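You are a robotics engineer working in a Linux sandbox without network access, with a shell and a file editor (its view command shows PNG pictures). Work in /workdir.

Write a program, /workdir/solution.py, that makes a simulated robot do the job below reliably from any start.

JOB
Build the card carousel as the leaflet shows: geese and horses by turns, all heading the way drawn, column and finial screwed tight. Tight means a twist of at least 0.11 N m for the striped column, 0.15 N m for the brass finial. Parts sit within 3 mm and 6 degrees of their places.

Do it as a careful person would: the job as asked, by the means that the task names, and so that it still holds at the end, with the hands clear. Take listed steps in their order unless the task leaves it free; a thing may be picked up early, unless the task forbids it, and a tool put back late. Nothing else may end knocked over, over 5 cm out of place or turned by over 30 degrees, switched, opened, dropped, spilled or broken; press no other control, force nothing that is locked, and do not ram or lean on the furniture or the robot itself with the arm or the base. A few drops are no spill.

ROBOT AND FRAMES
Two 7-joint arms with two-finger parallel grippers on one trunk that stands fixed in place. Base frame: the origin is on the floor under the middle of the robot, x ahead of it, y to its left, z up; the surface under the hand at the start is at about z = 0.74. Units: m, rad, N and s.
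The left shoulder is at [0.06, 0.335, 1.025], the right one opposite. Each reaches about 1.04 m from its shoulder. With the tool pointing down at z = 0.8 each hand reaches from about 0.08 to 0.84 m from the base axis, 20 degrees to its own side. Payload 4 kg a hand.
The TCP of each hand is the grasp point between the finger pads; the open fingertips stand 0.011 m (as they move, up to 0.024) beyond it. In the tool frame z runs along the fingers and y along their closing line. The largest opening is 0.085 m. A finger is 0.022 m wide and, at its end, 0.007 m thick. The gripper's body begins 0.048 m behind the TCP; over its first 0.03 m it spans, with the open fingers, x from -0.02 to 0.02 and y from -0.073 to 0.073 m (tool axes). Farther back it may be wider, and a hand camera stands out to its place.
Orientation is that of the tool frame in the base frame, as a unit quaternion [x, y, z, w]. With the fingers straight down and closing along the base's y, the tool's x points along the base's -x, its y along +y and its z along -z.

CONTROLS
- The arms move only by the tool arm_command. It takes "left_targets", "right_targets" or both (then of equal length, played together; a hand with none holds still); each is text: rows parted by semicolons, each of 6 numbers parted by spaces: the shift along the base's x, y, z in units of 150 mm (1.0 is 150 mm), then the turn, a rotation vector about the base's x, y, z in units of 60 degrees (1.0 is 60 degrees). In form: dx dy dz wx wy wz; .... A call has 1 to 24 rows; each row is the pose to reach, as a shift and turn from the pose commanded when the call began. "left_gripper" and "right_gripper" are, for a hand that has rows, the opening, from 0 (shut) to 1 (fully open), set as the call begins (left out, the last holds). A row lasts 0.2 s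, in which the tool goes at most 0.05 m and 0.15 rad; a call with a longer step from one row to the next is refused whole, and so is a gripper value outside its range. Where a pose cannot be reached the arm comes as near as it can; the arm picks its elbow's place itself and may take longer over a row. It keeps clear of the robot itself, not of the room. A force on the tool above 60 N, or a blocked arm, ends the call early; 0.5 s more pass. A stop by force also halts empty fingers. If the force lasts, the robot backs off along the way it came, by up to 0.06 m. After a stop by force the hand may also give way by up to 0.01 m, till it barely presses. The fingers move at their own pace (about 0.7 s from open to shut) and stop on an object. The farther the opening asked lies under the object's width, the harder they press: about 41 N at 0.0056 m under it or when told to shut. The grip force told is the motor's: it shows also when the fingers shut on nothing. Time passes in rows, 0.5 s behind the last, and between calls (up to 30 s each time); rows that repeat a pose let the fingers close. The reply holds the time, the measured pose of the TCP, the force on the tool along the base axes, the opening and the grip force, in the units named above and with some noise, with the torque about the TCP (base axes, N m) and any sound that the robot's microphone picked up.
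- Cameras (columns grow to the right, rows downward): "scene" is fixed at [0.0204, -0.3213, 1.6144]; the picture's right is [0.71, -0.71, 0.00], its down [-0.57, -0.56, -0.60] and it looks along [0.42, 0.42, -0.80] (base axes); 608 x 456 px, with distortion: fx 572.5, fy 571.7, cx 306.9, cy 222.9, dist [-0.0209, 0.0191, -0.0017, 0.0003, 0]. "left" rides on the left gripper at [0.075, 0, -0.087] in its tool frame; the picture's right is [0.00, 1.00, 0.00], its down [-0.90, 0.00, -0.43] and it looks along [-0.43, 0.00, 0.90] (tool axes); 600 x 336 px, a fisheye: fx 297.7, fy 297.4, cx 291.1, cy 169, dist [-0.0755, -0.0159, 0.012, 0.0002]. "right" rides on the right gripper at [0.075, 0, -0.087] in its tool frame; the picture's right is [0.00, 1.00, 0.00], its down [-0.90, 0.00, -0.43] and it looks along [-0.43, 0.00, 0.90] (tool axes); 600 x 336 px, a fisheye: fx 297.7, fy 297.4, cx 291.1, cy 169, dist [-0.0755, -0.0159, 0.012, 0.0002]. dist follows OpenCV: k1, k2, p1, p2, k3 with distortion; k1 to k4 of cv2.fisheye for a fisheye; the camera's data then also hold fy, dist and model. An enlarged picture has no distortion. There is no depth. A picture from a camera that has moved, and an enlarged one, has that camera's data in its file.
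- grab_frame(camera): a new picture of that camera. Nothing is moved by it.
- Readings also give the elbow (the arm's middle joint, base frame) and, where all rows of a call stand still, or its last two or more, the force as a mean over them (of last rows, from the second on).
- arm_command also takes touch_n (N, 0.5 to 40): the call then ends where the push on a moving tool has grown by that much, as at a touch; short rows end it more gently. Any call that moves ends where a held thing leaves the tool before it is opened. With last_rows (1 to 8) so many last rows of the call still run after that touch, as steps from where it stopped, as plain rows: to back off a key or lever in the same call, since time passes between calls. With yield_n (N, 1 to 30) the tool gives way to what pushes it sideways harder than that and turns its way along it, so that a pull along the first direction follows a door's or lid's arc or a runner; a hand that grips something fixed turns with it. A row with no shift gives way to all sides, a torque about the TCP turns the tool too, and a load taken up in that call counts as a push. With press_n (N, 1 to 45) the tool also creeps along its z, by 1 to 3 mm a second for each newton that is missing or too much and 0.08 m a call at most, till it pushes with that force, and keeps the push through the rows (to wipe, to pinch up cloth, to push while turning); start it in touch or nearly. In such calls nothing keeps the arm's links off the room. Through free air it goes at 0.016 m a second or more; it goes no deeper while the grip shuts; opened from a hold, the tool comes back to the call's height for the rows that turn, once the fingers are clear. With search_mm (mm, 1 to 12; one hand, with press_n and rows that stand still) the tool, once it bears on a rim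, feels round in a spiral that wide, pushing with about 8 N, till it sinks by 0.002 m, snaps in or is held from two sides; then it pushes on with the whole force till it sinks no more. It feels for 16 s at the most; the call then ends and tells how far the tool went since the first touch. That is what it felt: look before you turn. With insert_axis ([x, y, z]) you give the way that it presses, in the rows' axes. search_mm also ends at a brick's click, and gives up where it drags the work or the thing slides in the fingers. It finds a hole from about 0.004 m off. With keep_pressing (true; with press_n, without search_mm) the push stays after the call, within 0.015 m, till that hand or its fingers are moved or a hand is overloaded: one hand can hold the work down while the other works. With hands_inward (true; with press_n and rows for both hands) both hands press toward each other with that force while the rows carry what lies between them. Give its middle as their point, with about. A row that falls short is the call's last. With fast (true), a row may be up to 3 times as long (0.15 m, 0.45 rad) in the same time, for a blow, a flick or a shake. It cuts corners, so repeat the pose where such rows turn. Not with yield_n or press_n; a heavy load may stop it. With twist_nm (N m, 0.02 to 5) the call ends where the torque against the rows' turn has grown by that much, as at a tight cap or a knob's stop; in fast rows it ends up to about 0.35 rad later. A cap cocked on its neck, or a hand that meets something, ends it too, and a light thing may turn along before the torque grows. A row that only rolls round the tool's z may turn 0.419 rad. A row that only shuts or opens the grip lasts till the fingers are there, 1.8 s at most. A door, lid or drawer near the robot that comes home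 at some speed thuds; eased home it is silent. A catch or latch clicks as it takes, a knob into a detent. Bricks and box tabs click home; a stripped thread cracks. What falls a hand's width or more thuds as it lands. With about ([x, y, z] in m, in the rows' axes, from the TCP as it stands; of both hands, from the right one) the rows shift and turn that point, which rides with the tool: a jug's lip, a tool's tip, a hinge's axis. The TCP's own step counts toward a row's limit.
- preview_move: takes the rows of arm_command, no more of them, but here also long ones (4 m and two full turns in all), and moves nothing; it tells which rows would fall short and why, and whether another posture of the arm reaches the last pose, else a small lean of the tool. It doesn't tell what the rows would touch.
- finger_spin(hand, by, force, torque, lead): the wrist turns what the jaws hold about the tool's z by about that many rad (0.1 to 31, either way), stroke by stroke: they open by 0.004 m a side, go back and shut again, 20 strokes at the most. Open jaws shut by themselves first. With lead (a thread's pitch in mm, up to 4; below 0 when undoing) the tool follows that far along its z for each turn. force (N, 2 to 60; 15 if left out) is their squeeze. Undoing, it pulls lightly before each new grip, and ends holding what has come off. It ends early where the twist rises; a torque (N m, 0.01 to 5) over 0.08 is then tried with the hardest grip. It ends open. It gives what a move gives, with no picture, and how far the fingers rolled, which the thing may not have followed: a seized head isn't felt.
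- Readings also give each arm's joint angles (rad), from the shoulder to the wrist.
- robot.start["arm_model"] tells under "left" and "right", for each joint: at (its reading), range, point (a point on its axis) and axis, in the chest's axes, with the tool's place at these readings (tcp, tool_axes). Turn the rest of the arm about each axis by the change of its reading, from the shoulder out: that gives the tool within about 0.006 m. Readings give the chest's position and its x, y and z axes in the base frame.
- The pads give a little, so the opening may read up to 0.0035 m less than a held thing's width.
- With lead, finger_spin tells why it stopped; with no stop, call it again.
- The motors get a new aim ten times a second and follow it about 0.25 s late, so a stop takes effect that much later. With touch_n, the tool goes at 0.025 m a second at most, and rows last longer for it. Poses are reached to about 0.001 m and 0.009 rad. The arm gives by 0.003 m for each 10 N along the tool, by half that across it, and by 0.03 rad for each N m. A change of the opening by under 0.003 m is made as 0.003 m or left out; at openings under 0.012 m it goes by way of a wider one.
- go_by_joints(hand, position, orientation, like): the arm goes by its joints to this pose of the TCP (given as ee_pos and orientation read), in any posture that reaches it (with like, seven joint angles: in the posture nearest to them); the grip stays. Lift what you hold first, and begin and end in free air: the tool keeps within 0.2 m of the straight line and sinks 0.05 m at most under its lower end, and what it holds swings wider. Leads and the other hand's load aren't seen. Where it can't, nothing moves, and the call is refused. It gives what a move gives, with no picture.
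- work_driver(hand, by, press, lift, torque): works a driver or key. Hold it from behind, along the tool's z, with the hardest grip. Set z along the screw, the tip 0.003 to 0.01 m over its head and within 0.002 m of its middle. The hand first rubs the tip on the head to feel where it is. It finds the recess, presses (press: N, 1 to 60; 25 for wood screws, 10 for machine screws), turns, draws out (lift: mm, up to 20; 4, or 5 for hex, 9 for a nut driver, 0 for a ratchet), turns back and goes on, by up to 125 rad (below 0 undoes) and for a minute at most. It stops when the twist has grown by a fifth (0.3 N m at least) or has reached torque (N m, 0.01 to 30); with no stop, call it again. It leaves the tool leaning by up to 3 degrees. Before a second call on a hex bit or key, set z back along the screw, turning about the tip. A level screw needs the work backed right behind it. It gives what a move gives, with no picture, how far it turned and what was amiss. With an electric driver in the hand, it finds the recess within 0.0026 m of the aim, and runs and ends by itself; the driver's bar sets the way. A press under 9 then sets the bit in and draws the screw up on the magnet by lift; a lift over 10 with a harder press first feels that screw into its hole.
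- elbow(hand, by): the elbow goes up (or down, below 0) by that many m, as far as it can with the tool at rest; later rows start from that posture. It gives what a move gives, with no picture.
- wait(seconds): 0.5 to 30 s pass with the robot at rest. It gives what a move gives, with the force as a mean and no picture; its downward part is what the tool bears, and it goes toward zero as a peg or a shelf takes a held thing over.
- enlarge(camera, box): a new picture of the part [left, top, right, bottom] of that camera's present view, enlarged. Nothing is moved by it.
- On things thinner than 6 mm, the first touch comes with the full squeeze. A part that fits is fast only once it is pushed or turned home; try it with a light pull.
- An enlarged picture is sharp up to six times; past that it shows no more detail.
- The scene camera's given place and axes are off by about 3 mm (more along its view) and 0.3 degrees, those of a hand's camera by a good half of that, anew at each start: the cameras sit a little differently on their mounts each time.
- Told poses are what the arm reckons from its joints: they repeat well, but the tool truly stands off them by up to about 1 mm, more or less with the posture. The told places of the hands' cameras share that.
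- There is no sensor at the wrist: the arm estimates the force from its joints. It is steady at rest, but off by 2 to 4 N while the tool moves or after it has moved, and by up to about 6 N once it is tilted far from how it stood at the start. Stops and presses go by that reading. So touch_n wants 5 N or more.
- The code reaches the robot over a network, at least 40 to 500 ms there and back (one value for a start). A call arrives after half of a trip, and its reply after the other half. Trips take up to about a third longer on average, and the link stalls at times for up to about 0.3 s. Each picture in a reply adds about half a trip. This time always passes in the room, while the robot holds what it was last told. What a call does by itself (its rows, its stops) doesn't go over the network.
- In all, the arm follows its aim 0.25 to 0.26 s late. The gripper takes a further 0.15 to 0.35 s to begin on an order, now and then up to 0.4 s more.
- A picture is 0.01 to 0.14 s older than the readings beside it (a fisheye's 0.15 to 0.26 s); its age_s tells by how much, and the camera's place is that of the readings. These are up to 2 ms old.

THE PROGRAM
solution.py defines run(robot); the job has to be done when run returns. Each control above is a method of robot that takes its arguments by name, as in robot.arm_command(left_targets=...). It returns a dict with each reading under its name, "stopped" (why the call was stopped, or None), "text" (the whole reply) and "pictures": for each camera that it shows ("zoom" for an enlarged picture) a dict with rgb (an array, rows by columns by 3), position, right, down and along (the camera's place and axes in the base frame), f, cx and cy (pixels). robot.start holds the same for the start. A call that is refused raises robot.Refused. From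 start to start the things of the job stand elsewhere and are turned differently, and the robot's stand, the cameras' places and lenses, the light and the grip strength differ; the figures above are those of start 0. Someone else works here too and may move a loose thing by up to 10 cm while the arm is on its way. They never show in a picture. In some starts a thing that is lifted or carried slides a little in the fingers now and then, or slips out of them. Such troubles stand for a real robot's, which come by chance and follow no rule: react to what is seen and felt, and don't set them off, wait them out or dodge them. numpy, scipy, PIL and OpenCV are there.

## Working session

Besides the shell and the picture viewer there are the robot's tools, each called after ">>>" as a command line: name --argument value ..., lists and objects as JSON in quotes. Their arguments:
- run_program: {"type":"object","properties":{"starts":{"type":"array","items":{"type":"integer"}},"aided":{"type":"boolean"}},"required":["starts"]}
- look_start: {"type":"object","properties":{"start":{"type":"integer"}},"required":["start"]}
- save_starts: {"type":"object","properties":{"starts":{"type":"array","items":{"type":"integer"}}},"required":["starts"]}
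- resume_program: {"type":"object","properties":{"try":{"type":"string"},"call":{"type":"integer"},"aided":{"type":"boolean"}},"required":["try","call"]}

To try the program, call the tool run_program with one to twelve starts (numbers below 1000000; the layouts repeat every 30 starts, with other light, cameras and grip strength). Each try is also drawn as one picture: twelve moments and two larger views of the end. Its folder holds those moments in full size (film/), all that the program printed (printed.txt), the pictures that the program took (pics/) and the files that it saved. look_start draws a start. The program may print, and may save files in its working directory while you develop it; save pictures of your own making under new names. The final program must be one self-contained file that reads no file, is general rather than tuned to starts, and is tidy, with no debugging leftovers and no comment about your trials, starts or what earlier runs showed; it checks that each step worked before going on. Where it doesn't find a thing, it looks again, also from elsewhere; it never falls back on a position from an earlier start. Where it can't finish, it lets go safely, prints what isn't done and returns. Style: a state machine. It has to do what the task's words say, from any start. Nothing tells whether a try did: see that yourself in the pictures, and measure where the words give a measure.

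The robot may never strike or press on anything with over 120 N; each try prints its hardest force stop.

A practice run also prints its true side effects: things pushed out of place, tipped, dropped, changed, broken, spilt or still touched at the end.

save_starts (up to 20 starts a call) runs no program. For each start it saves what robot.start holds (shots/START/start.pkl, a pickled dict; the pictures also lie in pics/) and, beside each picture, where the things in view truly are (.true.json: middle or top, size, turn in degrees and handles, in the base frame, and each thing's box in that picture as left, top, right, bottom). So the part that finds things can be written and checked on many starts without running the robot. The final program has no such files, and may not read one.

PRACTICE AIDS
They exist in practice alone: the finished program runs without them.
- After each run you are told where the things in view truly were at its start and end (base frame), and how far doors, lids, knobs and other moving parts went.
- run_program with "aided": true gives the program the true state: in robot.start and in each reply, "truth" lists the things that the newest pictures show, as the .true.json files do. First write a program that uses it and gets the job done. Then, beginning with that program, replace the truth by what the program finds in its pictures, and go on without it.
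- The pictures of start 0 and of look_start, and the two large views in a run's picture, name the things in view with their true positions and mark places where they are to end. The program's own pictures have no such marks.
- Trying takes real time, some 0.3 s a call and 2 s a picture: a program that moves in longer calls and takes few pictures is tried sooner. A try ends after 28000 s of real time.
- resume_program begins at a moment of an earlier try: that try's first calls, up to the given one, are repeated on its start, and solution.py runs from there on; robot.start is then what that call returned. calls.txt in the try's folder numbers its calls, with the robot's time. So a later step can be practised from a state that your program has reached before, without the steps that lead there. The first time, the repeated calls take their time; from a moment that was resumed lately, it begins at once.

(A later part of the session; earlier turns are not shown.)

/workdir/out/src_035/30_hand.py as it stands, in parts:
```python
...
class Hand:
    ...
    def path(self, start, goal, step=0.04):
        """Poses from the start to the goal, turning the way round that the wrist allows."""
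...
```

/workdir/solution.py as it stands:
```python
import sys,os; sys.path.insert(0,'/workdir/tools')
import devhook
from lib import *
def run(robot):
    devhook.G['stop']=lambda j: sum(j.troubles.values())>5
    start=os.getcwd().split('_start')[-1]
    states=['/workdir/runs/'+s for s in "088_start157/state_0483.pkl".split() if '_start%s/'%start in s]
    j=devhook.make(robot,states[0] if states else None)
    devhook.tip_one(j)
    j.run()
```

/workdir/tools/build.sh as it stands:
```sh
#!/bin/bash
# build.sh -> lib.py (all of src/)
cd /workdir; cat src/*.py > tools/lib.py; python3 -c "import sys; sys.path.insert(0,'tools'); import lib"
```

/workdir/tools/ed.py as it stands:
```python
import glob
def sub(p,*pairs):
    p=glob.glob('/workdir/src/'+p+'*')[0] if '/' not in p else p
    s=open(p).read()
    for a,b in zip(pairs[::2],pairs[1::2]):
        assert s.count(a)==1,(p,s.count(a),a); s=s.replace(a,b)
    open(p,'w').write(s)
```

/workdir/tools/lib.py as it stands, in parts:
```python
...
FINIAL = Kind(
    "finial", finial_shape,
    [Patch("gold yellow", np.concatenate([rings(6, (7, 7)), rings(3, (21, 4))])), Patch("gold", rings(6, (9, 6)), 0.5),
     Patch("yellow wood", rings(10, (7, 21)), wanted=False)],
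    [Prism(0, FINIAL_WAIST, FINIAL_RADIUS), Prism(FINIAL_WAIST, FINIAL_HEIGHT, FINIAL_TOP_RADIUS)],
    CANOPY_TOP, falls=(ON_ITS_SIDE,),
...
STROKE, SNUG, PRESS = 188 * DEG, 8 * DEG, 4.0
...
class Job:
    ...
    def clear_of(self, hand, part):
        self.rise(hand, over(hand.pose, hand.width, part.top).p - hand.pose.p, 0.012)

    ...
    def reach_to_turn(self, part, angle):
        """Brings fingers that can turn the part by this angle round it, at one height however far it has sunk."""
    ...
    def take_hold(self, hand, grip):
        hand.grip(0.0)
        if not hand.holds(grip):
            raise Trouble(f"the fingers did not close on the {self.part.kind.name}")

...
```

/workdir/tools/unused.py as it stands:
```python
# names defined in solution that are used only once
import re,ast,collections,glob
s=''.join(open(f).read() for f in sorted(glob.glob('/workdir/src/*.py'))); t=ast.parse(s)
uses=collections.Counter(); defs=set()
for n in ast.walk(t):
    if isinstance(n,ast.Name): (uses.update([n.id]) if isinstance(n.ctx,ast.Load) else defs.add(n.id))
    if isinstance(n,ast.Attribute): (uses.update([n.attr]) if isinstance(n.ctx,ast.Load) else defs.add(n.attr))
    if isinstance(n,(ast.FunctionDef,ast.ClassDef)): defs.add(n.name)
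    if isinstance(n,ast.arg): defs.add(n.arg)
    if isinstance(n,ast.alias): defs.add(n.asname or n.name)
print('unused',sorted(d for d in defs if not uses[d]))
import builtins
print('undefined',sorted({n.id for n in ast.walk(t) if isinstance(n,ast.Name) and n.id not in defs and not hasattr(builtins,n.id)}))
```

```bash
cd /workdir; cp -r src out/src_089; cat src/*.py > solution.py; grep -E "^ *[0-9]* *(==|!!|TIPPING)|== |!! |TIPP" runs/089_start157/log.txt | sed -E 's/ previews.*//; s/ t=[0-9]+//' | cut -c1-60 | tr '\n' ';' | sed 's/== //g' | fold -w 220; echo; cat runs/089_start157/tilts.txt | cut -c1-220
```

```text
[483 0s] SURVEY horse 6;[506 74s] FIND horse 6;[513 105s] PICK horse 6;[521 133s] RELAY horse 6;[530 166s] FIND horse 6;[535 194s] !! TROUBLE the horse is not in sight;[535 194s] RECOVER horse 6;[536 205s] SURVEY horse 6
;[561 285s] FIND horse 6;[565 300s] PICK horse 6;[574 325s] MOUNT horse 6;[594 378s] CHECK horse 6;[600 394s] STRAIGHTEN horse 6;[611 422s] CHECK horse 6;[621 448s] FIND horse 7;[625 460s] PICK horse 7;[632 477s] MOUNT h
orse 7;[649 532s] MOUNT horse 7;[665 574s] CHECK horse 7;[674 594s] STRAIGHTEN horse 7;[684 618s] CHECK horse 7;[693 638s] STRAIGHTEN horse 7;[702 661s] CHECK horse 7;[711 681s] STRAIGHTEN horse 7;[720 704s] CHECK horse 
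7;[729 724s] FIND horse 8;[734 738s] PICK horse 8;[741 756s] MOUNT horse 8;[755 790s] CHECK horse 8;[762 811s] REVIEW canopy 9;[768 830s] CHECK goose 4;[773 843s] STRAIGHTEN goose 4;[783 872s] CHECK goose 4;[790 895s] CH
ECK goose 5;[796 912s] STRAIGHTEN goose 5;[805 935s] CHECK goose 5;[811 953s] CHECK goose 6;[818 976s] STRAIGHTEN goose 6;[827 1003s] CHECK goose 6;[832 1015s] CHECK horse 7;[837 1030s] STRAIGHTEN horse 7;[847 1055s] CHE
CK horse 7;[855 1074s] CHECK horse 8;[863 1095s] STRAIGHTEN horse 8;[871 1114s] CHECK horse 8;[880 1134s] REVIEW canopy 9;[894 1177s] TIPPING True;[894 1177s] FIND canopy 9;[901 1191s] PICK canopy 9;[908 1205s] MOUNT can
opy 9;[909 1209s] !! TROUBLE the right arm did not get through: st;[909 1209s] RECOVER canopy 9;[911 1211s] SURVEY canopy 9;[936 1273s] FIND canopy 9;[941 1288s] REVIEW canopy 9;[947 1304s] FIND canopy 9;[952 1316s] PICK
 canopy 9;[958 1328s] !! TROUBLE the fingers did not close on the cano;[958 1328s] RECOVER canopy 9;[960 1330s] SURVEY canopy 9;[984 1386s] FIND canopy 9;[990 1405s] PICK canopy 9;[998 1419s] MOUNT canopy 9;[1019 1474s] 
CHECK canopy 9;[1025 1486s] FIND finial 10;[1029 1494s] PICK finial 10;[1035 1506s] MOUNT finial 10;[1048 1536s] SCREW finial 10;[1078 1712s] LOOK_OVER finial 10;[1096 1786s] UNSCREW finial 9;[1137 2036s] PICK finial 9;[
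1143 2052s] RELAY finial 9;[1158 2083s] PICK canopy 9;[1164 2101s] RELAY canopy 8;[1174 2125s] CHECK horse 8;[1183 2151s] STRAIGHTEN horse 8;[1193 2175s] CHECK horse 8;[1203 2201s] REVIEW canopy 9;[1209 2221s] FIND canop
y 9;[1215 2238s] PICK canopy 9;[1223 2256s] MOUNT canopy 9;[1239 2303s] CHECK canopy 9;[1245 2315s] FIND finial 10;[1249 2324s] PICK finial 10;[1255 2336s] MOUNT finial 10;[1268 2370s] SCREW finial 10;[1299 2549s] LOOK_O
VER finial 10;[1316 2617s] SCREW finial 10;[1336 2730s] CHECK finial 10;[1342 2741s] FIND flag 11;[1346 2751s] PICK flag 11;[1354 2772s] MOUNT flag 11;[1368 2797s] CHECK flag 11;[1375 2813s] LOOK_OVER flag 12;[1391 2874s
] FINISH horse 11;
592 MOUNT horse shift ['touch_n'] [(-154, 'go', 0, 53), (-94, 'ho', 1, 52), (-35, 'go', 1, 52), (87, 'go', 4, 48)]
593 MOUNT horse grip ['right_gripper'] [(-153, 'go', 1, 52), (-95, 'ho', 4, 56), (-35, 'go', 0, 52), (87, 'go', 4, 47)]
609 STRAIGHTEN horse grip ['left_gripper'] [(-155, 'go', 0, 53), (-94, 'ho', 0, 51), (-34, 'go', 0, 51), (88, 'go', 4, 49)]
647 MOUNT horse shift ['touch_n'] [(-152, 'go', 7, 46), (-90, 'ho', 6, 49), (-31, 'go', 3, 55), (84, 'go', 6, 56)]
649 MOUNT horse shift [] [(-151, 'go', 2, 51), (-92, 'ho', 4, 50), (-34, 'go', 3, 51), (86, 'go', 4, 53)]
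663 MOUNT horse shift ['touch_n'] [(-151, 'go', 5, 48), (-91, 'ho', 4, 50), (-33, 'go', 3, 51), (24, 'ho', 0, 52), (85, 'go', 4, 54)]
664 MOUNT horse grip ['right_gripper'] [(-151, 'go', 4, 50), (-93, 'ho', 4, 50), (-34, 'go', 4, 50), (25, 'ho', 4, 55), (86, 'go', 4, 53)]
682 STRAIGHTEN horse grip ['right_gripper'] [(-152, 'go', 4, 50), (-94, 'ho', 4, 50), (-34, 'go', 4, 49), (26, 'ho', 1, 52), (87, 'go', 4, 54)]
719 STRAIGHTEN horse grip ['right_gripper'] [(-152, 'go', 4, 50), (-94, 'ho', 4, 50), (-34, 'go', 4, 49), (25, 'ho', 4, 54), (87, 'go', 4, 53)]
753 MOUNT horse shift ['touch_n'] [(-153, 'go', 4, 50), (-94, 'ho', 4, 49), (-33, 'go', 4, 49), (26, 'ho', 4, 54), (87, 'go', 4, 54), (147, 'ho', 0, 52)]
781 STRAIGHTEN goose grip ['left_gripper'] [(-154, 'go', 4, 51), (-96, 'ho', 4, 48), (-34, 'go', 4, 47), (28, 'ho', 4, 53), (89, 'go', 0, 52), (147, 'ho', 0, 53)]
803 STRAIGHTEN goose grip ['right_gripper'] [(-153, 'go', 0, 52), (-94, 'ho', 4, 49), (-34, 'go', 4, 49), (26, 'ho', 4, 54), (87, 'go', 0, 51), (147, 'ho', 0, 52)]
825 STRAIGHTEN goose grip ['right_gripper'] [(-152, 'go', 0, 52), (-94, 'ho', 4, 50), (-35, 'go', 0, 52), (26, 'ho', 4, 54), (87, 'go', 0, 51), (148, 'ho', 0, 51)]
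845 STRAIGHTEN horse grip ['left_gripper'] [(-154, 'go', 0, 52), (-94, 'ho', 0, 52), (-34, 'go', 0, 51), (27, 'ho', 4, 54), (88, 'go', 0, 52), (147, 'ho', 0, 53)]
869 STRAIGHTEN horse grip ['right_gripper'] [(-152, 'go', 0, 52), (-93, 'ho', 0, 53), (-34, 'go', 0, 52), (26, 'ho', 0, 52), (87, 'go', 0, 51), (147, 'ho', 0, 51)]
1054 SCREW finial roll ['press_n'] [(-154, 'go', 0, 55), (-95, 'ho', 0, 53), (-36, 'go', 0, 51), (26, 'ho', 4, 52), (89, 'go', 0, 51), (149, 'ho', 0, 53)]
1191 STRAIGHTEN horse grip ['right_gripper'] [(-152, 'go', 0, 52), (-92, 'ho', 0, 53), (-34, 'go', 0, 53), (25, 'ho', 0, 52), (87, 'go', 0, 51), (147, 'ho', 0, 51)]
1334 SCREW finial roll [] [(-158, 'go', 0, 53), (-99, 'ho', 0, 53), (-39, 'go', 1, 53), (22, 'ho', 0, 52), (82, 'go', 1, 52), (142, 'ho', 4, 49)]
```

```bash
cd /workdir && ls runs/089_start157 | grep -v state | tr '\n' ' '; grep -n "screw.txt" -B4 -A3 tools/devhook.py | cut -c1-260; awk '($1>=1048 && $1<=1066) || ($1>=1316 && $1<=1337)' runs/089_start157/screw.txt | cut -c1-230
```

```text
calls.txt f001_horse_count_seats.jpg f001_horse_count_seats.pkl f002_horse_count_seats.jpg f002_horse_count_seats.pkl f003_horse_in_its_seat.jpg f003_horse_in_its_seat.pkl f004_horse_in_its_seat.jpg f004_horse_in_its_seat.pkl f005_horse_in_its_seat.jpg f005_horse_in_its_seat.pkl f006_horse_in_its_seat.jpg f006_horse_in_its_seat.pkl f007_horse_in_its_seat.jpg f007_horse_in_its_seat.pkl f008_horse_in_its_seat.jpg f008_horse_in_its_seat.pkl f009_horse_in_its_seat.jpg f009_horse_in_its_seat.pkl f010_horse_in_its_seat.jpg f010_horse_in_its_seat.pkl f011_horse_in_its_seat.jpg f011_horse_in_its_seat.pkl f012_horse_in_its_seat.jpg f012_horse_in_its_seat.pkl f013_horse_in_its_seat.jpg f013_horse_in_its_seat.pkl f014_horse_in_its_seat.jpg f014_horse_in_its_seat.pkl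 f015_horse_fit_best.jpg f015_horse_fit_best.pkl f016_horse_fit_best.jpg f016_horse_fit_best.pkl f017_horse_fit_best.jpg f017_horse_fit_best.pkl f018_horse_fit_best.jpg f018_horse_fit_best.pkl f019_horse_fit_best.jpg f019_horse_fit_best.pkl f020_horse_fit_best.jpg f020_horse_fit_best.pkl f021_horse_fit_freely.jpg f022_horse_last_look.jpg f022_horse_last_look.pkl f023_horse_fit_best.jpg f023_horse_fit_best.pkl f024_horse_fit_best.jpg f024_horse_fit_best.pkl f025_horse_fit_best.jpg f025_horse_fit_best.pkl f026_horse_fit_best.jpg f026_horse_fit_best.pkl f027_horse_fit_best.jpg f027_horse_fit_best.pkl f028_horse_fit_best.jpg f028_horse_fit_best.pkl f029_horse_fit_freely.jpg f030_horse_count_seats.jpg f030_horse_count_seats.pkl f031_horse_count_seats.jpg f031_horse_count_seats.pkl f032_horse_in_its_seat.jpg f032_horse_in_its_seat.pkl f033_horse_in_its_seat.jpg f033_horse_in_its_seat.pkl f034_horse_in_its_seat.jpg f034_horse_in_its_seat.pkl f035_horse_in_its_seat.jpg f035_horse_in_its_seat.pkl f036_horse_in_its_seat.jpg f036_horse_in_its_seat.pkl f037_horse_in_its_seat.jpg f037_horse_in_its_seat.pkl f038_horse_in_its_seat.jpg f038_horse_in_its_seat.pkl f039_horse_in_its_seat.jpg f039_horse_in_its_seat.pkl f040_horse_in_its_seat.jpg f040_horse_in_its_seat.pkl f041_horse_in_its_seat.jpg f041_horse_in_its_seat.pkl f042_horse_in_its_seat.jpg f042_horse_in_its_seat.pkl f043_horse_in_its_seat.jpg f043_horse_in_its_seat.pkl f044_horse_fit_best.jpg f044_horse_fit_best.pkl f045_horse_fit_freely.jpg f046_horse_last_look.jpg f046_horse_last_look.pkl f047_horse_locate_carousel.jpg f047_horse_locate_carousel.pkl f048_horse_measure_mouth.jpg f048_horse_measure_mouth.pkl f049_horse_measure_load.jpg f049_horse_measure_load.pkl f050_horse_locate_carousel.jpg f050_horse_locate_carousel.pkl f051_horse_inspect.jpg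 f051_horse_inspect.pkl f052_horse_fit_freely.jpg f053_horse_locate_carousel.jpg f053_horse_locate_carousel.pkl f054_horse_locate_carousel.jpg f054_horse_locate_carousel.pkl f055_horse_inspect.jpg f055_horse_inspect.pkl f056_horse_fit_freely.jpg f057_horse_fit_best.jpg f057_horse_fit_best.pkl f058_horse_fit_freely.jpg f059_horse_fit_freely.jpg f060_horse_last_look.jpg f060_horse_last_look.pkl f061_horse_locate_carousel.jpg f061_horse_locate_carousel.pkl f062_horse_measure_mouth.jpg f062_horse_measure_mouth.pkl f063_horse_measure_foot.jpg f063_horse_measure_foot.pkl f064_horse_locate_carousel.jpg f064_horse_locate_carousel.pkl f065_horse_measure_mouth.jpg f065_horse_measure_mouth.pkl f066_horse_measure_foot.jpg f066_horse_measure_foot.pkl f067_horse_locate_carousel.jpg f067_horse_locate_carousel.pkl f068_horse_inspect.jpg f068_horse_inspect.pkl f069_horse_fit_freely.jpg f070_horse_locate_carousel.jpg f070_horse_locate_carousel.pkl f071_horse_locate_carousel.jpg f071_horse_locate_carousel.pkl f072_horse_inspect.jpg f072_horse_inspect.pkl f073_horse_fit_freely.jpg f074_horse_locate_carousel.jpg f074_horse_locate_carousel.pkl f075_horse_locate_carousel.jpg f075_horse_locate_carousel.pkl f076_horse_inspect.jpg f076_horse_inspect.pkl f077_horse_fit_freely.jpg f078_horse_locate_carousel.jpg f078_horse_locate_carousel.pkl f079_horse_locate_carousel.jpg f079_horse_locate_carousel.pkl f080_horse_inspect.jpg f080_horse_inspect.pkl f081_horse_fit_freely.jpg f082_horse_fit_best.jpg f082_horse_fit_best.pkl f083_horse_fit_freely.jpg f084_horse_last_look.jpg f084_horse_last_look.pkl f085_horse_locate_carousel.jpg f085_horse_locate_carousel.pkl f086_horse_measure_mouth.jpg f086_horse_measure_mouth.pkl f087_horse_measure_foot.jpg f087_horse_measure_foot.pkl f088_horse_locate_carousel.jpg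 f088_horse_locate_carousel.pkl f089_horse_inspect.jpg f089_horse_inspect.pkl f090_horse_fit_freely.jpg f091_canopy_locate_carousel.jpg f091_canopy_locate_carousel.pkl f092_canopy_in_its_seat.jpg f092_canopy_in_its_seat.pkl f093_canopy_in_its_seat.jpg f093_canopy_in_its_seat.pkl f094_canopy_in_its_seat.jpg f094_canopy_in_its_seat.pkl f095_canopy_in_its_seat.jpg f095_canopy_in_its_seat.pkl f096_canopy_in_its_seat.jpg f096_canopy_in_its_seat.pkl f097_canopy_in_its_seat.jpg f097_canopy_in_its_seat.pkl f098_goose_locate_carousel.jpg f098_goose_locate_carousel.pkl f099_goose_inspect.jpg f099_goose_inspect.pkl f100_goose_fit_freely.jpg f101_goose_locate_carousel.jpg f101_goose_locate_carousel.pkl f102_goose_locate_carousel.jpg f102_goose_locate_carousel.pkl f103_goose_inspect.jpg f103_goose_inspect.pkl f104_goose_fit_freely.jpg f105_goose_locate_carousel.jpg f105_goose_locate_carousel.pkl f106_goose_inspect.jpg f106_goose_inspect.pkl f107_goose_fit_freely.jpg f108_goose_locate_carousel.jpg f108_goose_locate_carousel.pkl f109_goose_locate_carousel.jpg f109_goose_locate_carousel.pkl f110_goose_inspect.jpg f110_goose_inspect.pkl f111_goose_fit_freely.jpg f112_goose_locate_carousel.jpg f112_goose_locate_carousel.pkl f113_goose_inspect.jpg f113_goose_inspect.pkl f114_goose_fit_freely.jpg f115_goose_locate_carousel.jpg f115_goose_locate_carousel.pkl f116_goose_locate_carousel.jpg f116_goose_locate_carousel.pkl f117_goose_inspect.jpg f117_goose_inspect.pkl f118_goose_fit_freely.jpg f119_horse_locate_carousel.jpg f119_horse_locate_carousel.pkl f120_horse_inspect.jpg f120_horse_inspect.pkl f121_horse_fit_freely.jpg f122_horse_locate_carousel.jpg f122_horse_locate_carousel.pkl f123_horse_locate_carousel.jpg f123_horse_locate_carousel.pkl f124_horse_inspect.jpg f124_horse_inspect.pkl f125_horse_fit_freely.jpg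 f126_horse_locate_carousel.jpg f126_horse_locate_carousel.pkl f127_horse_inspect.jpg f127_horse_inspect.pkl f128_horse_fit_freely.jpg f129_horse_locate_carousel.jpg f129_horse_locate_carousel.pkl f130_horse_locate_carousel.jpg f130_horse_locate_carousel.pkl f131_horse_inspect.jpg f131_horse_inspect.pkl f132_horse_fit_freely.jpg f133_canopy_locate_carousel.jpg f133_canopy_locate_carousel.pkl f134_canopy_in_its_seat.jpg f134_canopy_in_its_seat.pkl f135_canopy_in_its_seat.jpg f135_canopy_in_its_seat.pkl f136_canopy_in_its_seat.jpg f136_canopy_in_its_seat.pkl f137_canopy_in_its_seat.jpg f137_canopy_in_its_seat.pkl f138_canopy_in_its_seat.jpg f138_canopy_in_its_seat.pkl f139_canopy_in_its_seat.jpg f139_canopy_in_its_seat.pkl f140_goose_locate_carousel.jpg f140_goose_locate_carousel.pkl f141_canopy_fit_best.jpg f141_canopy_fit_best.pkl f142_canopy_fit_freely.jpg f143_canopy_last_look.jpg f143_canopy_last_look.pkl f144_canopy_count_seats.jpg f144_canopy_count_seats.pkl f145_canopy_count_seats.jpg f145_canopy_count_seats.pkl f146_canopy_in_its_seat.jpg f146_canopy_in_its_seat.pkl f147_canopy_in_its_seat.jpg f147_canopy_in_its_seat.pkl f148_canopy_in_its_seat.jpg f148_canopy_in_its_seat.pkl f149_canopy_in_its_seat.jpg f149_canopy_in_its_seat.pkl f150_canopy_in_its_seat.jpg f150_canopy_in_its_seat.pkl f151_canopy_in_its_seat.jpg f151_canopy_in_its_seat.pkl f152_canopy_in_its_seat.jpg f152_canopy_in_its_seat.pkl f153_canopy_in_its_seat.jpg f153_canopy_in_its_seat.pkl f154_canopy_in_its_seat.jpg f154_canopy_in_its_seat.pkl f155_canopy_in_its_seat.jpg f155_canopy_in_its_seat.pkl f156_canopy_in_its_seat.jpg f156_canopy_in_its_seat.pkl f157_canopy_in_its_seat.jpg f157_canopy_in_its_seat.pkl f158_canopy_fit_best.jpg f158_canopy_fit_best.pkl f159_canopy_fit_freely.jpg f160_canopy_locate_carousel.jpg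 f160_canopy_locate_carousel.pkl f161_canopy_in_its_seat.jpg f161_canopy_in_its_seat.pkl f162_canopy_in_its_seat.jpg f162_canopy_in_its_seat.pkl f163_canopy_in_its_seat.jpg f163_canopy_in_its_seat.pkl f164_canopy_in_its_seat.jpg f164_canopy_in_its_seat.pkl f165_canopy_in_its_seat.jpg f165_canopy_in_its_seat.pkl f166_canopy_in_its_seat.jpg f166_canopy_in_its_seat.pkl f167_canopy_fit_best.jpg f167_canopy_fit_best.pkl f168_canopy_fit_freely.jpg f169_canopy_last_look.jpg f169_canopy_last_look.pkl f170_canopy_count_seats.jpg f170_canopy_count_seats.pkl f171_canopy_count_seats.jpg f171_canopy_count_seats.pkl f172_canopy_in_its_seat.jpg f172_canopy_in_its_seat.pkl f173_canopy_in_its_seat.jpg f173_canopy_in_its_seat.pkl f174_canopy_in_its_seat.jpg f174_canopy_in_its_seat.pkl f175_canopy_in_its_seat.jpg f175_canopy_in_its_seat.pkl f176_canopy_in_its_seat.jpg f176_canopy_in_its_seat.pkl f177_canopy_in_its_seat.jpg f177_canopy_in_its_seat.pkl f178_canopy_in_its_seat.jpg f178_canopy_in_its_seat.pkl f179_canopy_in_its_seat.jpg f179_canopy_in_its_seat.pkl f180_canopy_in_its_seat.jpg f180_canopy_in_its_seat.pkl f181_canopy_in_its_seat.jpg f181_canopy_in_its_seat.pkl f182_canopy_in_its_seat.jpg f182_canopy_in_its_seat.pkl f183_canopy_in_its_seat.jpg f183_canopy_in_its_seat.pkl f184_canopy_fit_best.jpg f184_canopy_fit_best.pkl f185_canopy_fit_freely.jpg f186_canopy_fit_freely.jpg f187_canopy_last_look.jpg f187_canopy_last_look.pkl f188_canopy_locate_carousel.jpg f188_canopy_locate_carousel.pkl f189_canopy_measure_mouth.jpg f189_canopy_measure_mouth.pkl f190_canopy_measure_load.jpg f190_canopy_measure_load.pkl f191_canopy_locate_carousel.jpg f191_canopy_locate_carousel.pkl f192_canopy_inspect.jpg f192_canopy_inspect.pkl f193_canopy_fit_freely.jpg f194_canopy_fit_freely.jpg f195_finial_fit_best.jpg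 f195_finial_fit_best.pkl f196_finial_fit_freely.jpg f197_finial_fit_freely.jpg f198_finial_last_look.jpg f198_finial_last_look.pkl f199_finial_locate_carousel.jpg f199_finial_locate_carousel.pkl f200_finial_measure_mouth.jpg f200_finial_measure_mouth.pkl f201_finial_measure_load.jpg f201_finial_measure_load.pkl f202_finial_last_look.jpg f202_finial_last_look.pkl f203_finial_misplaced_figures.jpg f203_finial_misplaced_figures.pkl f204_finial_in_its_seat.jpg f204_finial_in_its_seat.pkl f205_finial_in_its_seat.jpg f205_finial_in_its_seat.pkl f206_finial_in_its_seat.jpg f206_finial_in_its_seat.pkl f207_finial_in_its_seat.jpg f207_finial_in_its_seat.pkl f208_finial_in_its_seat.jpg f208_finial_in_its_seat.pkl f209_finial_in_its_seat.jpg f209_finial_in_its_seat.pkl f210_finial_in_its_seat.jpg f210_finial_in_its_seat.pkl f211_finial_in_its_seat.jpg f211_finial_in_its_seat.pkl f212_finial_in_its_seat.jpg f212_finial_in_its_seat.pkl f213_finial_in_its_seat.jpg f213_finial_in_its_seat.pkl f214_finial_in_its_seat.jpg f214_finial_in_its_seat.pkl f215_finial_in_its_seat.jpg f215_finial_in_its_seat.pkl f216_finial_in_its_seat.jpg f216_finial_in_its_seat.pkl f217_finial_in_its_seat.jpg f217_finial_in_its_seat.pkl f218_finial_in_its_seat.jpg f218_finial_in_its_seat.pkl f219_finial_in_its_seat.jpg f219_finial_in_its_seat.pkl f220_finial_in_its_seat.jpg f220_finial_in_its_seat.pkl f221_finial_last_look.jpg f221_finial_last_look.pkl f222_finial_last_look.jpg f222_finial_last_look.pkl f223_finial_measure_load.jpg f223_finial_measure_load.pkl f224_canopy_last_look.jpg f224_canopy_last_look.pkl f225_canopy_measure_load.jpg f225_canopy_measure_load.pkl f226_horse_locate_carousel.jpg f226_horse_locate_carousel.pkl f227_horse_inspect.jpg f227_horse_inspect.pkl f228_horse_fit_freely.jpg f229_horse_locate_carousel.jpg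 f229_horse_locate_carousel.pkl f230_horse_locate_carousel.jpg f230_horse_locate_carousel.pkl f231_horse_inspect.jpg f231_horse_inspect.pkl f232_horse_fit_freely.jpg f233_canopy_locate_carousel.jpg f233_canopy_locate_carousel.pkl f234_canopy_in_its_seat.jpg f234_canopy_in_its_seat.pkl f235_canopy_in_its_seat.jpg f235_canopy_in_its_seat.pkl f236_canopy_in_its_seat.jpg f236_canopy_in_its_seat.pkl f237_canopy_in_its_seat.jpg f237_canopy_in_its_seat.pkl f238_canopy_in_its_seat.jpg f238_canopy_in_its_seat.pkl f239_canopy_in_its_seat.jpg f239_canopy_in_its_seat.pkl f240_canopy_fit_best.jpg f240_canopy_fit_best.pkl f241_canopy_fit_freely.jpg f242_canopy_last_look.jpg f242_canopy_last_look.pkl f243_canopy_locate_carousel.jpg f243_canopy_locate_carousel.pkl f244_canopy_measure_mouth.jpg f244_canopy_measure_mouth.pkl f245_canopy_measure_load.jpg f245_canopy_measure_load.pkl f246_canopy_locate_carousel.jpg f246_canopy_locate_carousel.pkl f247_canopy_inspect.jpg f247_canopy_inspect.pkl f248_canopy_fit_freely.jpg f249_finial_fit_best.jpg f249_finial_fit_best.pkl f250_finial_fit_best.jpg f250_finial_fit_best.pkl f251_finial_fit_freely.jpg f252_finial_last_look.jpg f252_finial_last_look.pkl f253_finial_locate_carousel.jpg f253_finial_locate_carousel.pkl f254_finial_measure_mouth.jpg f254_finial_measure_mouth.pkl f255_finial_measure_load.jpg f255_finial_measure_load.pkl f256_finial_last_look.jpg f256_finial_last_look.pkl f257_finial_misplaced_figures.jpg f257_finial_misplaced_figures.pkl f258_finial_in_its_seat.jpg f258_finial_in_its_seat.pkl f259_finial_in_its_seat.jpg f259_finial_in_its_seat.pkl f260_finial_in_its_seat.jpg f260_finial_in_its_seat.pkl f261_finial_in_its_seat.jpg f261_finial_in_its_seat.pkl f262_finial_in_its_seat.jpg f262_finial_in_its_seat.pkl f263_finial_in_its_seat.jpg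 f263_finial_in_its_seat.pkl f264_finial_in_its_seat.jpg f264_finial_in_its_seat.pkl f265_finial_in_its_seat.jpg f265_finial_in_its_seat.pkl f266_finial_in_its_seat.jpg f266_finial_in_its_seat.pkl f267_finial_in_its_seat.jpg f267_finial_in_its_seat.pkl f268_finial_in_its_seat.jpg f268_finial_in_its_seat.pkl f269_finial_in_its_seat.jpg f269_finial_in_its_seat.pkl f270_finial_in_its_seat.jpg f270_finial_in_its_seat.pkl f271_finial_in_its_seat.jpg f271_finial_in_its_seat.pkl f272_finial_in_its_seat.jpg f272_finial_in_its_seat.pkl f273_finial_in_its_seat.jpg f273_finial_in_its_seat.pkl f274_finial_in_its_seat.jpg f274_finial_in_its_seat.pkl f275_finial_in_its_seat.jpg f275_finial_in_its_seat.pkl f276_finial_in_its_seat.jpg f276_finial_in_its_seat.pkl f277_finial_in_its_seat.jpg f277_finial_in_its_seat.pkl f278_finial_in_its_seat.jpg f278_finial_in_its_seat.pkl f279_finial_in_its_seat.jpg f279_finial_in_its_seat.pkl f280_finial_last_look.jpg f280_finial_last_look.pkl f281_finial_locate_carousel.jpg f281_finial_locate_carousel.pkl f282_finial_inspect.jpg f282_finial_inspect.pkl f283_finial_fit_freely.jpg f284_flag_fit_best.jpg f284_flag_fit_best.pkl f285_flag_fit_best.jpg f285_flag_fit_best.pkl f286_flag_fit_best.jpg f286_flag_fit_best.pkl f287_flag_fit_best.jpg f287_flag_fit_best.pkl f288_flag_fit_best.jpg f288_flag_fit_best.pkl f289_flag_fit_best.jpg f289_flag_fit_best.pkl f290_flag_fit_best.jpg f290_flag_fit_best.pkl f291_flag_fit_freely.jpg f292_flag_last_look.jpg f292_flag_last_look.pkl f293_flag_locate_carousel.jpg f293_flag_locate_carousel.pkl f294_flag_measure_mouth.jpg f294_flag_measure_mouth.pkl f295_flag_measure_mouth.jpg f295_flag_measure_mouth.pkl f296_flag_measure_foot.jpg f296_flag_measure_foot.pkl f297_flag_locate_carousel.jpg f297_flag_locate_carousel.pkl f298_flag_inspect.jpg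 f298_flag_inspect.pkl f299_flag_fit_freely.jpg f300_flag_misplaced_figures.jpg f300_flag_misplaced_figures.pkl f301_flag_in_its_seat.jpg f301_flag_in_its_seat.pkl f302_flag_in_its_seat.jpg f302_flag_in_its_seat.pkl f303_flag_in_its_seat.jpg f303_flag_in_its_seat.pkl f304_flag_in_its_seat.jpg f304_flag_in_its_seat.pkl f305_flag_in_its_seat.jpg f305_flag_in_its_seat.pkl f306_flag_in_its_seat.jpg f306_flag_in_its_seat.pkl f307_flag_in_its_seat.jpg f307_flag_in_its_seat.pkl f308_flag_in_its_seat.jpg f308_flag_in_its_seat.pkl f309_flag_in_its_seat.jpg f309_flag_in_its_seat.pkl f310_flag_in_its_seat.jpg f310_flag_in_its_seat.pkl f311_flag_in_its_seat.jpg f311_flag_in_its_seat.pkl f312_flag_in_its_seat.jpg f312_flag_in_its_seat.pkl f313_flag_in_its_seat.jpg f313_flag_in_its_seat.pkl f314_flag_in_its_seat.jpg f314_flag_in_its_seat.pkl f315_flag_in_its_seat.jpg f315_flag_in_its_seat.pkl f316_flag_in_its_seat.jpg f316_flag_in_its_seat.pkl film film.png log.txt pics printed.txt screw.txt solution.py tilts.txt truth2.pkl truth3.pkl truth4.pkl truth5.pkl views2.pkl views3.pkl views4.pkl views5.pkl 57-        extra=[l for l in r['text'].split('\n') if l and not l.startswith(('t:','left_','right_','chest','left joints','right joints','stopped'))] if side else []
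58-        if side and (opts or r['stopped'] or extra):
59-            log('     ',side[0],opts,'p',np.array(r[side+'_ee_pos'])*1000,'F',np.array(r[side+'_ft_force']),'Tz %.2f'%r[side+'_ft_torque'][2],'w %.1f g %.0f'%(r[side+'_width']*1000,r[side+'_grasp_force']),(r['stopped'] or '')[:90],[e[:140] for e in extra] o
60-        if side and j.state in (State.SCREW,State.UNSCREW) and r.get('truth'):
61:            with open('screw.txt','a') as f: print(G['calls'],list(opts)[:1],np.array(r[side+'_ee_pos'])*1000,np.array(r[side+'_ft_force']),'lean %.1f'%(np.pi-j.hands[side=='right'].pose.lean)if 0 else '',[(t['name'][-4:],[round(c*1000) for c in t['centre']
62-        if r.get('truth') and j.room.mounted(*FIGURES):
63-            c=j.room.carousel.p; F=sorted((round(bearing(np.array(t['centre'])-c)/DEG),t['name'][-5:-3],t['tilt'],round(float(level_distance(t["centre"],c))*1000)) for t in r['truth'] if t['name'][-4:] in('oose','orse') and level_distance(t['centre'],c)<.07
64-            key=sum(f[2]>2 for f in F),len(F)
1049 [] [ 555.5 -126.6  999. ] [-0.3 -0.7  0.7]  [('base', [553, -128, 780], -111.0, 0), ('lumn', [553, -128, 865], -32.0, 0), ('nial', [553, -128, 937], 119.0, 0)] [0, 1, 0, 0, 1, 0]
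1051 [] [ 553.7 -127.6  979.4] [0.5 0.1 0.2]  [('base', [553, -128, 780], -111.0, 0), ('lumn', [553, -128, 865], -32.0, 0), ('nial', [553, -128, 937], 119.0, 0)] [0, 1, 0, 0, 1, 0]
1052 ['touch_n'] [ 553.9 -127.1  948.8] [0.2 0.1 0.9]  [('base', [553, -128, 780], -111.0, 0), ('lumn', [553, -128, 865], -32.0, 0), ('nial', [553, -128, 937], 119.0, 0)] [0, 1, 0, 0, 1, 0]
1053 ['right_gripper'] [ 553.6 -127.3  949.3] [-1.8 -1.2  1.2]  [('base', [553, -128, 781], -111.0, 0), ('lumn', [554, -128, 866], -32.0, 0), ('nial', [554, -128, 937], 119.0, 0)] [0, 0, 0, 0, 1, 0]
1054 ['press_n'] [ 553.9 -127.3  947.9] [-1.  -2.9  3.7]  [('base', [554, -128, 781], -111.0, 0), ('lumn', [554, -128, 866], -32.0, 0), ('nial', [554, -128, 937], -70.0, 0)] [0, 4, 0, 0, 0, 0]
1055 ['right_gripper'] [ 553.8 -127.4  947.9] [ 0.8  0.  -0.1]  [('base', [554, -128, 780], -111.0, 0), ('lumn', [554, -128, 865], -32.0, 0), ('nial', [554, -128, 937], -70.0, 0)] [0, 4, 0, 0, 0, 0]
1056 [] [ 554.  -126.5  946.2] [ 0.6 -0.6  1.8]  [('base', [554, -128, 780], -111.0, 0), ('lumn', [554, -128, 865], -32.0, 0), ('nial', [554, -128, 937], -70.0, 0)] [0, 4, 0, 0, 0, 0]
1057 [] [ 554.5 -127.2  949.8] [ 0.8 -1.3  1. ]  [('base', [554, -128, 780], -111.0, 0), ('lumn', [554, -128, 865], -32.0, 0), ('nial', [554, -128, 937], -70.0, 0)] [0, 4, 0, 0, 0, 0]
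1058 ['right_gripper'] [ 553.7 -127.   949.4] [-1.1 -1.8  0.8]  [('base', [554, -128, 781], -111.0, 0), ('lumn', [554, -128, 866], -32.0, 0), ('nial', [554, -128, 937], -70.0, 0)] [0, 4, 0, 0, 0, 0]
1059 ['press_n'] [ 554.  -127.6  948.3] [-0.9 -1.7  4. ]  [('base', [554, -128, 780], -111.0, 0), ('lumn', [554, -128, 865], -32.0, 0), ('nial', [554, -128, 936], 102.0, 0)] [0, 4, 0, 0, 0, 0]
1060 ['right_gripper'] [ 554.  -127.4  946.4] [-0.2 -1.   0.6]  [('base', [554, -128, 780], -111.0, 0), ('lumn', [554, -128, 865], -32.0, 0), ('nial', [554, -128, 936], 102.0, 0)] [0, 4, 0, 0, 0, 0]
1061 [] [ 554.3 -127.2  946. ] [ 0.7 -0.5  0.6]  [('base', [554, -128, 780], -111.0, 0), ('lumn', [554, -128, 865], -32.0, 0), ('nial', [554, -128, 936], 102.0, 0)] [0, 4, 0, 0, 0, 0]
1062 [] [ 553.9 -127.1  950.2] [-0.2  0.2  0.2]  [('base', [554, -128, 780], -111.0, 0), ('lumn', [554, -128, 865], -32.0, 0), ('nial', [554, -128, 936], 102.0, 0)] [0, 4, 0, 0, 0, 0]
1063 ['right_gripper'] [ 553.7 -127.1  950.1] [-0.4  0.   0.2]  [('base', [554, -128, 780], -111.0, 0), ('lumn', [554, -128, 865], -32.0, 0), ('nial', [554, -128, 936], 102.0, 0)] [0, 4, 0, 0, 0, 0]
1064 ['press_n'] [ 553.8 -127.3  949. ] [ 1.1 -3.3  2. ]  [('base', [554, -128, 781], -111.0, 0), ('lumn', [554, -128, 866], -32.0, 0), ('nial', [554, -128, 935], -86.0, 0)] [0, 4, 0, 0, 0, 0]
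1065 ['right_gripper'] [ 553.5 -126.9  947.4] [-0.2 -0.1  1.4]  [('base', [554, -128, 780], -111.0, 0), ('lumn', [554, -128, 865], -32.0, 0), ('nial', [554, -128, 935], -86.0, 0)] [0, 4, 0, 0, 0, 0]
1066 [] [ 553.3 -126.5  947.3] [ 0.9 -0.8  0.4]  [('base', [554, -128, 780], -111.0, 0), ('lumn', [554, -128, 865], -32.0, 0), ('nial', [554, -128, 935], -86.0, 0)] [0, 4, 0, 0, 0, 0]
1317 [] [ 380.1  559.  1048.7] [-1.4 -0.9  1.3]  [('base', [554, -127, 780], -111.0, 0), ('lumn', [554, -127, 865], -32.0, 0), ('nial', [554, -127, 934], -56.0, 0)] [0, 0, 0, 0, 0, 0]
1318 [] [ 552.6 -125.1  995.5] [ 0.6 -0.8 -0.7]  [('base', [554, -127, 780], -111.0, 0), ('lumn', [554, -127, 865], -32.0, 0), ('nial', [554, -127, 934], -56.0, 0)] [0, 0, 0, 0, 0, 0]
1320 [] [ 553.6 -127.1  977.1] [0.2 0.4 0.8]  [('base', [554, -127, 780], -111.0, 0), ('lumn', [554, -127, 865], -32.0, 0), ('nial', [554, -127, 934], -56.0, 0)] [0, 0, 0, 0, 0, 0]
1321 ['touch_n'] [ 553.7 -126.8  949.4] [ 0.8 -0.6  0.2]  [('base', [554, -127, 780], -111.0, 0), ('lumn', [554, -127, 865], -32.0, 0), ('nial', [554, -127, 934], -56.0, 0)] [0, 0, 0, 0, 0, 0]
1322 ['right_gripper'] [ 553.4 -127.   949.6] [-0.9 -1.2  0. ]  [('base', [554, -127, 781], -111.0, 0), ('lumn', [554, -127, 866], -32.0, 0), ('nial', [554, -127, 934], -56.0, 0)] [0, 0, 0, 0, 0, 0]
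1323 ['press_n'] [ 554.3 -127.8  948.6] [-1.2 -0.3  4.2]  [('base', [554, -127, 780], -111.0, 0), ('lumn', [554, -127, 865], -32.0, 0), ('nial', [554, -127, 933], 128.0, 0)] [0, 0, 0, 0, 0, 0]
1324 ['right_gripper'] [ 554.4 -127.8  948.8] [0.  1.2 0.7]  [('base', [554, -127, 780], -111.0, 0), ('lumn', [554, -127, 865], -32.0, 0), ('nial', [554, -127, 933], 128.0, 0)] [0, 0, 0, 0, 0, 0]
1325 [] [ 553.7 -127.3  946.7] [ 0.2  0.4 -0.3]  [('base', [554, -127, 780], -111.0, 0), ('lumn', [554, -127, 865], -32.0, 0), ('nial', [554, -127, 933], 128.0, 0)] [0, 0, 0, 0, 0, 0]
1326 [] [ 554.5 -126.1  950.2] [ 0.6 -1.1 -0.4]  [('base', [554, -127, 780], -111.0, 0), ('lumn', [554, -127, 865], -32.0, 0), ('nial', [554, -127, 933], 128.0, 0)] [0, 0, 0, 0, 0, 0]
1327 ['right_gripper'] [ 554.1 -126.4  950.1] [-0.9 -1.7 -0.7]  [('base', [554, -127, 781], -111.0, 0), ('lumn', [554, -127, 866], -32.0, 0), ('nial', [555, -127, 934], 128.0, 0)] [0, 0, 0, 0, 0, 0]
1328 ['press_n'] [ 553.7 -125.5  949.6] [ 0.5 -0.9  0.6]  [('base', [554, -127, 780], -111.0, 0), ('lumn', [554, -127, 865], -32.0, 0), ('nial', [554, -127, 933], 108.0, 0)] [0, 0, 0, 0, 0, 0]
1329 ['press_n'] [ 553.8 -125.   949.2] [-0.1 -1.   5. ]  [('base', [554, -127, 780], -111.0, 0), ('lumn', [554, -127, 865], -32.0, 0), ('nial', [554, -127, 933], 106.0, 0)] [0, 0, 0, 0, 0, 0]
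1330 ['press_n'] [ 553.9 -125.1  949.4] [ 0.2 -0.4  1.1]  [('base', [554, -127, 780], -111.0, 0), ('lumn', [554, -127, 865], -32.0, 0), ('nial', [554, -127, 933], 100.0, 0)] [0, 0, 0, 0, 0, 0]
1331 ['press_n'] [ 554.  -124.5  948.8] [ 0.7 -0.9  3. ]  [('base', [554, -127, 780], -111.0, 0), ('lumn', [554, -127, 865], -32.0, 0), ('nial', [554, -127, 933], 99.0, 0)] [0, 0, 0, 0, 0, 0]
1332 ['right_gripper'] [ 553.2 -124.9  946.8] [ 0.3 -1.5 -0.4]  [('base', [554, -127, 780], -111.0, 0), ('lumn', [554, -127, 865], -32.0, 0), ('nial', [554, -127, 933], 99.0, 0)] [0, 0, 0, 0, 0, 0]
1333 ['right_gripper'] [ 553.6 -125.1  947.1] [ 1.6 -1.8  0.4]  [('base', [554, -127, 781], -111.0, 0), ('lumn', [554, -127, 865], -32.0, 0), ('nial', [554, -127, 933], 99.0, 0)] [0, 0, 0, 0, 0, 0]
1334 [] [ 553.7 -125.1  947. ] [-0.3 -2.1  0.7]  [('base', [553, -127, 780], -116.0, 0), ('lumn', [553, -127, 865], -37.0, 0), ('nial', [553, -127, 933], 94.0, 0)] [0, 0, 1, 0, 1, 4]
1335 ['right_gripper'] [ 553.7 -125.1  947. ] [ 0.2 -1.7  0.2]  [('base', [553, -127, 780], -116.0, 0), ('lumn', [553, -127, 865], -37.0, 0), ('nial', [553, -127, 933], 94.0, 0)] [0, 0, 1, 0, 0, 4]
1336 [] [ 553.2 -125.1  995.1] [-0.7  0.  -0.4]  [('base', [553, -127, 780], -116.0, 0), ('lumn', [553, -127, 865], -37.0, 0), ('nial', [553, -127, 933], 94.0, 0)] [0, 0, 1, 0, 0, 4]
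```

```bash
cd /workdir && grep -h "SCREW\|canopy\|finial\|flag" runs/08[2-7]*/tilts.txt | sed 's/np.float64//g' | cut -c1-200; sed -n '/def send/,/def grip/p' src/30_hand.py
```

```text
    def send(self, rows, **options):
        """Rows of shifts and turns from the pose last commanded; returns why they were stopped, if they were."""
        reply = self.link.call("arm_command", **self.targets(rows), **options)
        self.astray = self.astray or "out of reach" in reply["text"]
        return reply["stopped"]

    def follow(self, way, step=0.04):
        poses = thinned(way, step, 0.12) + [way[-1]]
        for k in range(0, len(poses), 24):
            stopped = self.send(self.rows(poses[k:k + 24]))
            if stopped or self.astray:
                raise Trouble(f"the {self.side} arm did not get through: {stopped or 'out of reach'}")

    def move(self, goal):
        self.follow(self.way(self.pose, goal))

    def settle(self):
        """Brings the commanded pose back to where the arm is, after it fell short."""
        if self.astray:
            self.astray = False
            self.swing(self.pose, self.joints)

    def swing(self, goal, like):
        """Goes by the joints, in the posture nearest to these angles; returns whether the robot took the order."""
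        try:
            self.link.call("go_by_joints", hand=self.side, position=goal.p.tolist(), like=like.tolist(),
                           orientation=Rotation.from_matrix(goal.R).as_quat().tolist())
        except Trouble:
            return False
        return True

    def shift(self, by, step=0.02, **options):
        """A straight move from the pose last commanded; returns why it was stopped, if it was."""
        count = int(np.linalg.norm(by) / step) + 1
        for rows in np.array_split(np.tile(np.append(by / count, np.zeros(3)), (count, 1)), -(-count // 24)):
            stopped = self.send(np.cumsum(rows, axis=0), **options)
            if stopped:
                return stopped
        return None

    def roll(self, angle, step, **options):
        """Turns the tool about the upright; returns why it was stopped, if it was."""
        angles = np.linspace(0, angle, int(abs(angle) / step) + 2)
        return self.send([np.append(np.zeros(5), a) for a in (*angles, angle)], **options)

    def grip(self, opening):
```

```bash
cd /workdir && cat > /tmp/e.py <<'E'
import sys; sys.path.insert(0,'tools')
from ed import sub
sub('50_job','''            if spare > 0 and sum(signs) + int(spare) >= kind.signs:
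                self.take_hold(hand, grip)
''','''            if spare > 0 and sum(signs) + int(spare) >= kind.signs:
                if kind is FINIAL:  # a hand that has drifted off the axis would rock the figures
                    self.clear_of(hand, part)
                    hand, grip = self.reach_to_turn(part, -SNUG)
                self.take_hold(hand, grip)
''')
E
python /tmp/e.py; awk 'length>120' src/*.py; bash tools/build.sh; python tools/unused.py; cat src/*.py > solution.py; cp -r src out/src_090; python -c "import solution; print(solution.run)"; grep -c "open(\|devhook" solution.py; rm -f runs/089_start157/f*.pkl
```

```text
unused ['_', '__getitem__', '__init__', '__matmul__', '__post_init__', 'check', 'finish', 'look_over', 'mount', 'pick', 'relay', 'review', 'screw', 'turn_deck', 'unscrew']
undefined ['refusal', 'trouble']
<function run at 0x7f3a7c76f6a0>
0
```

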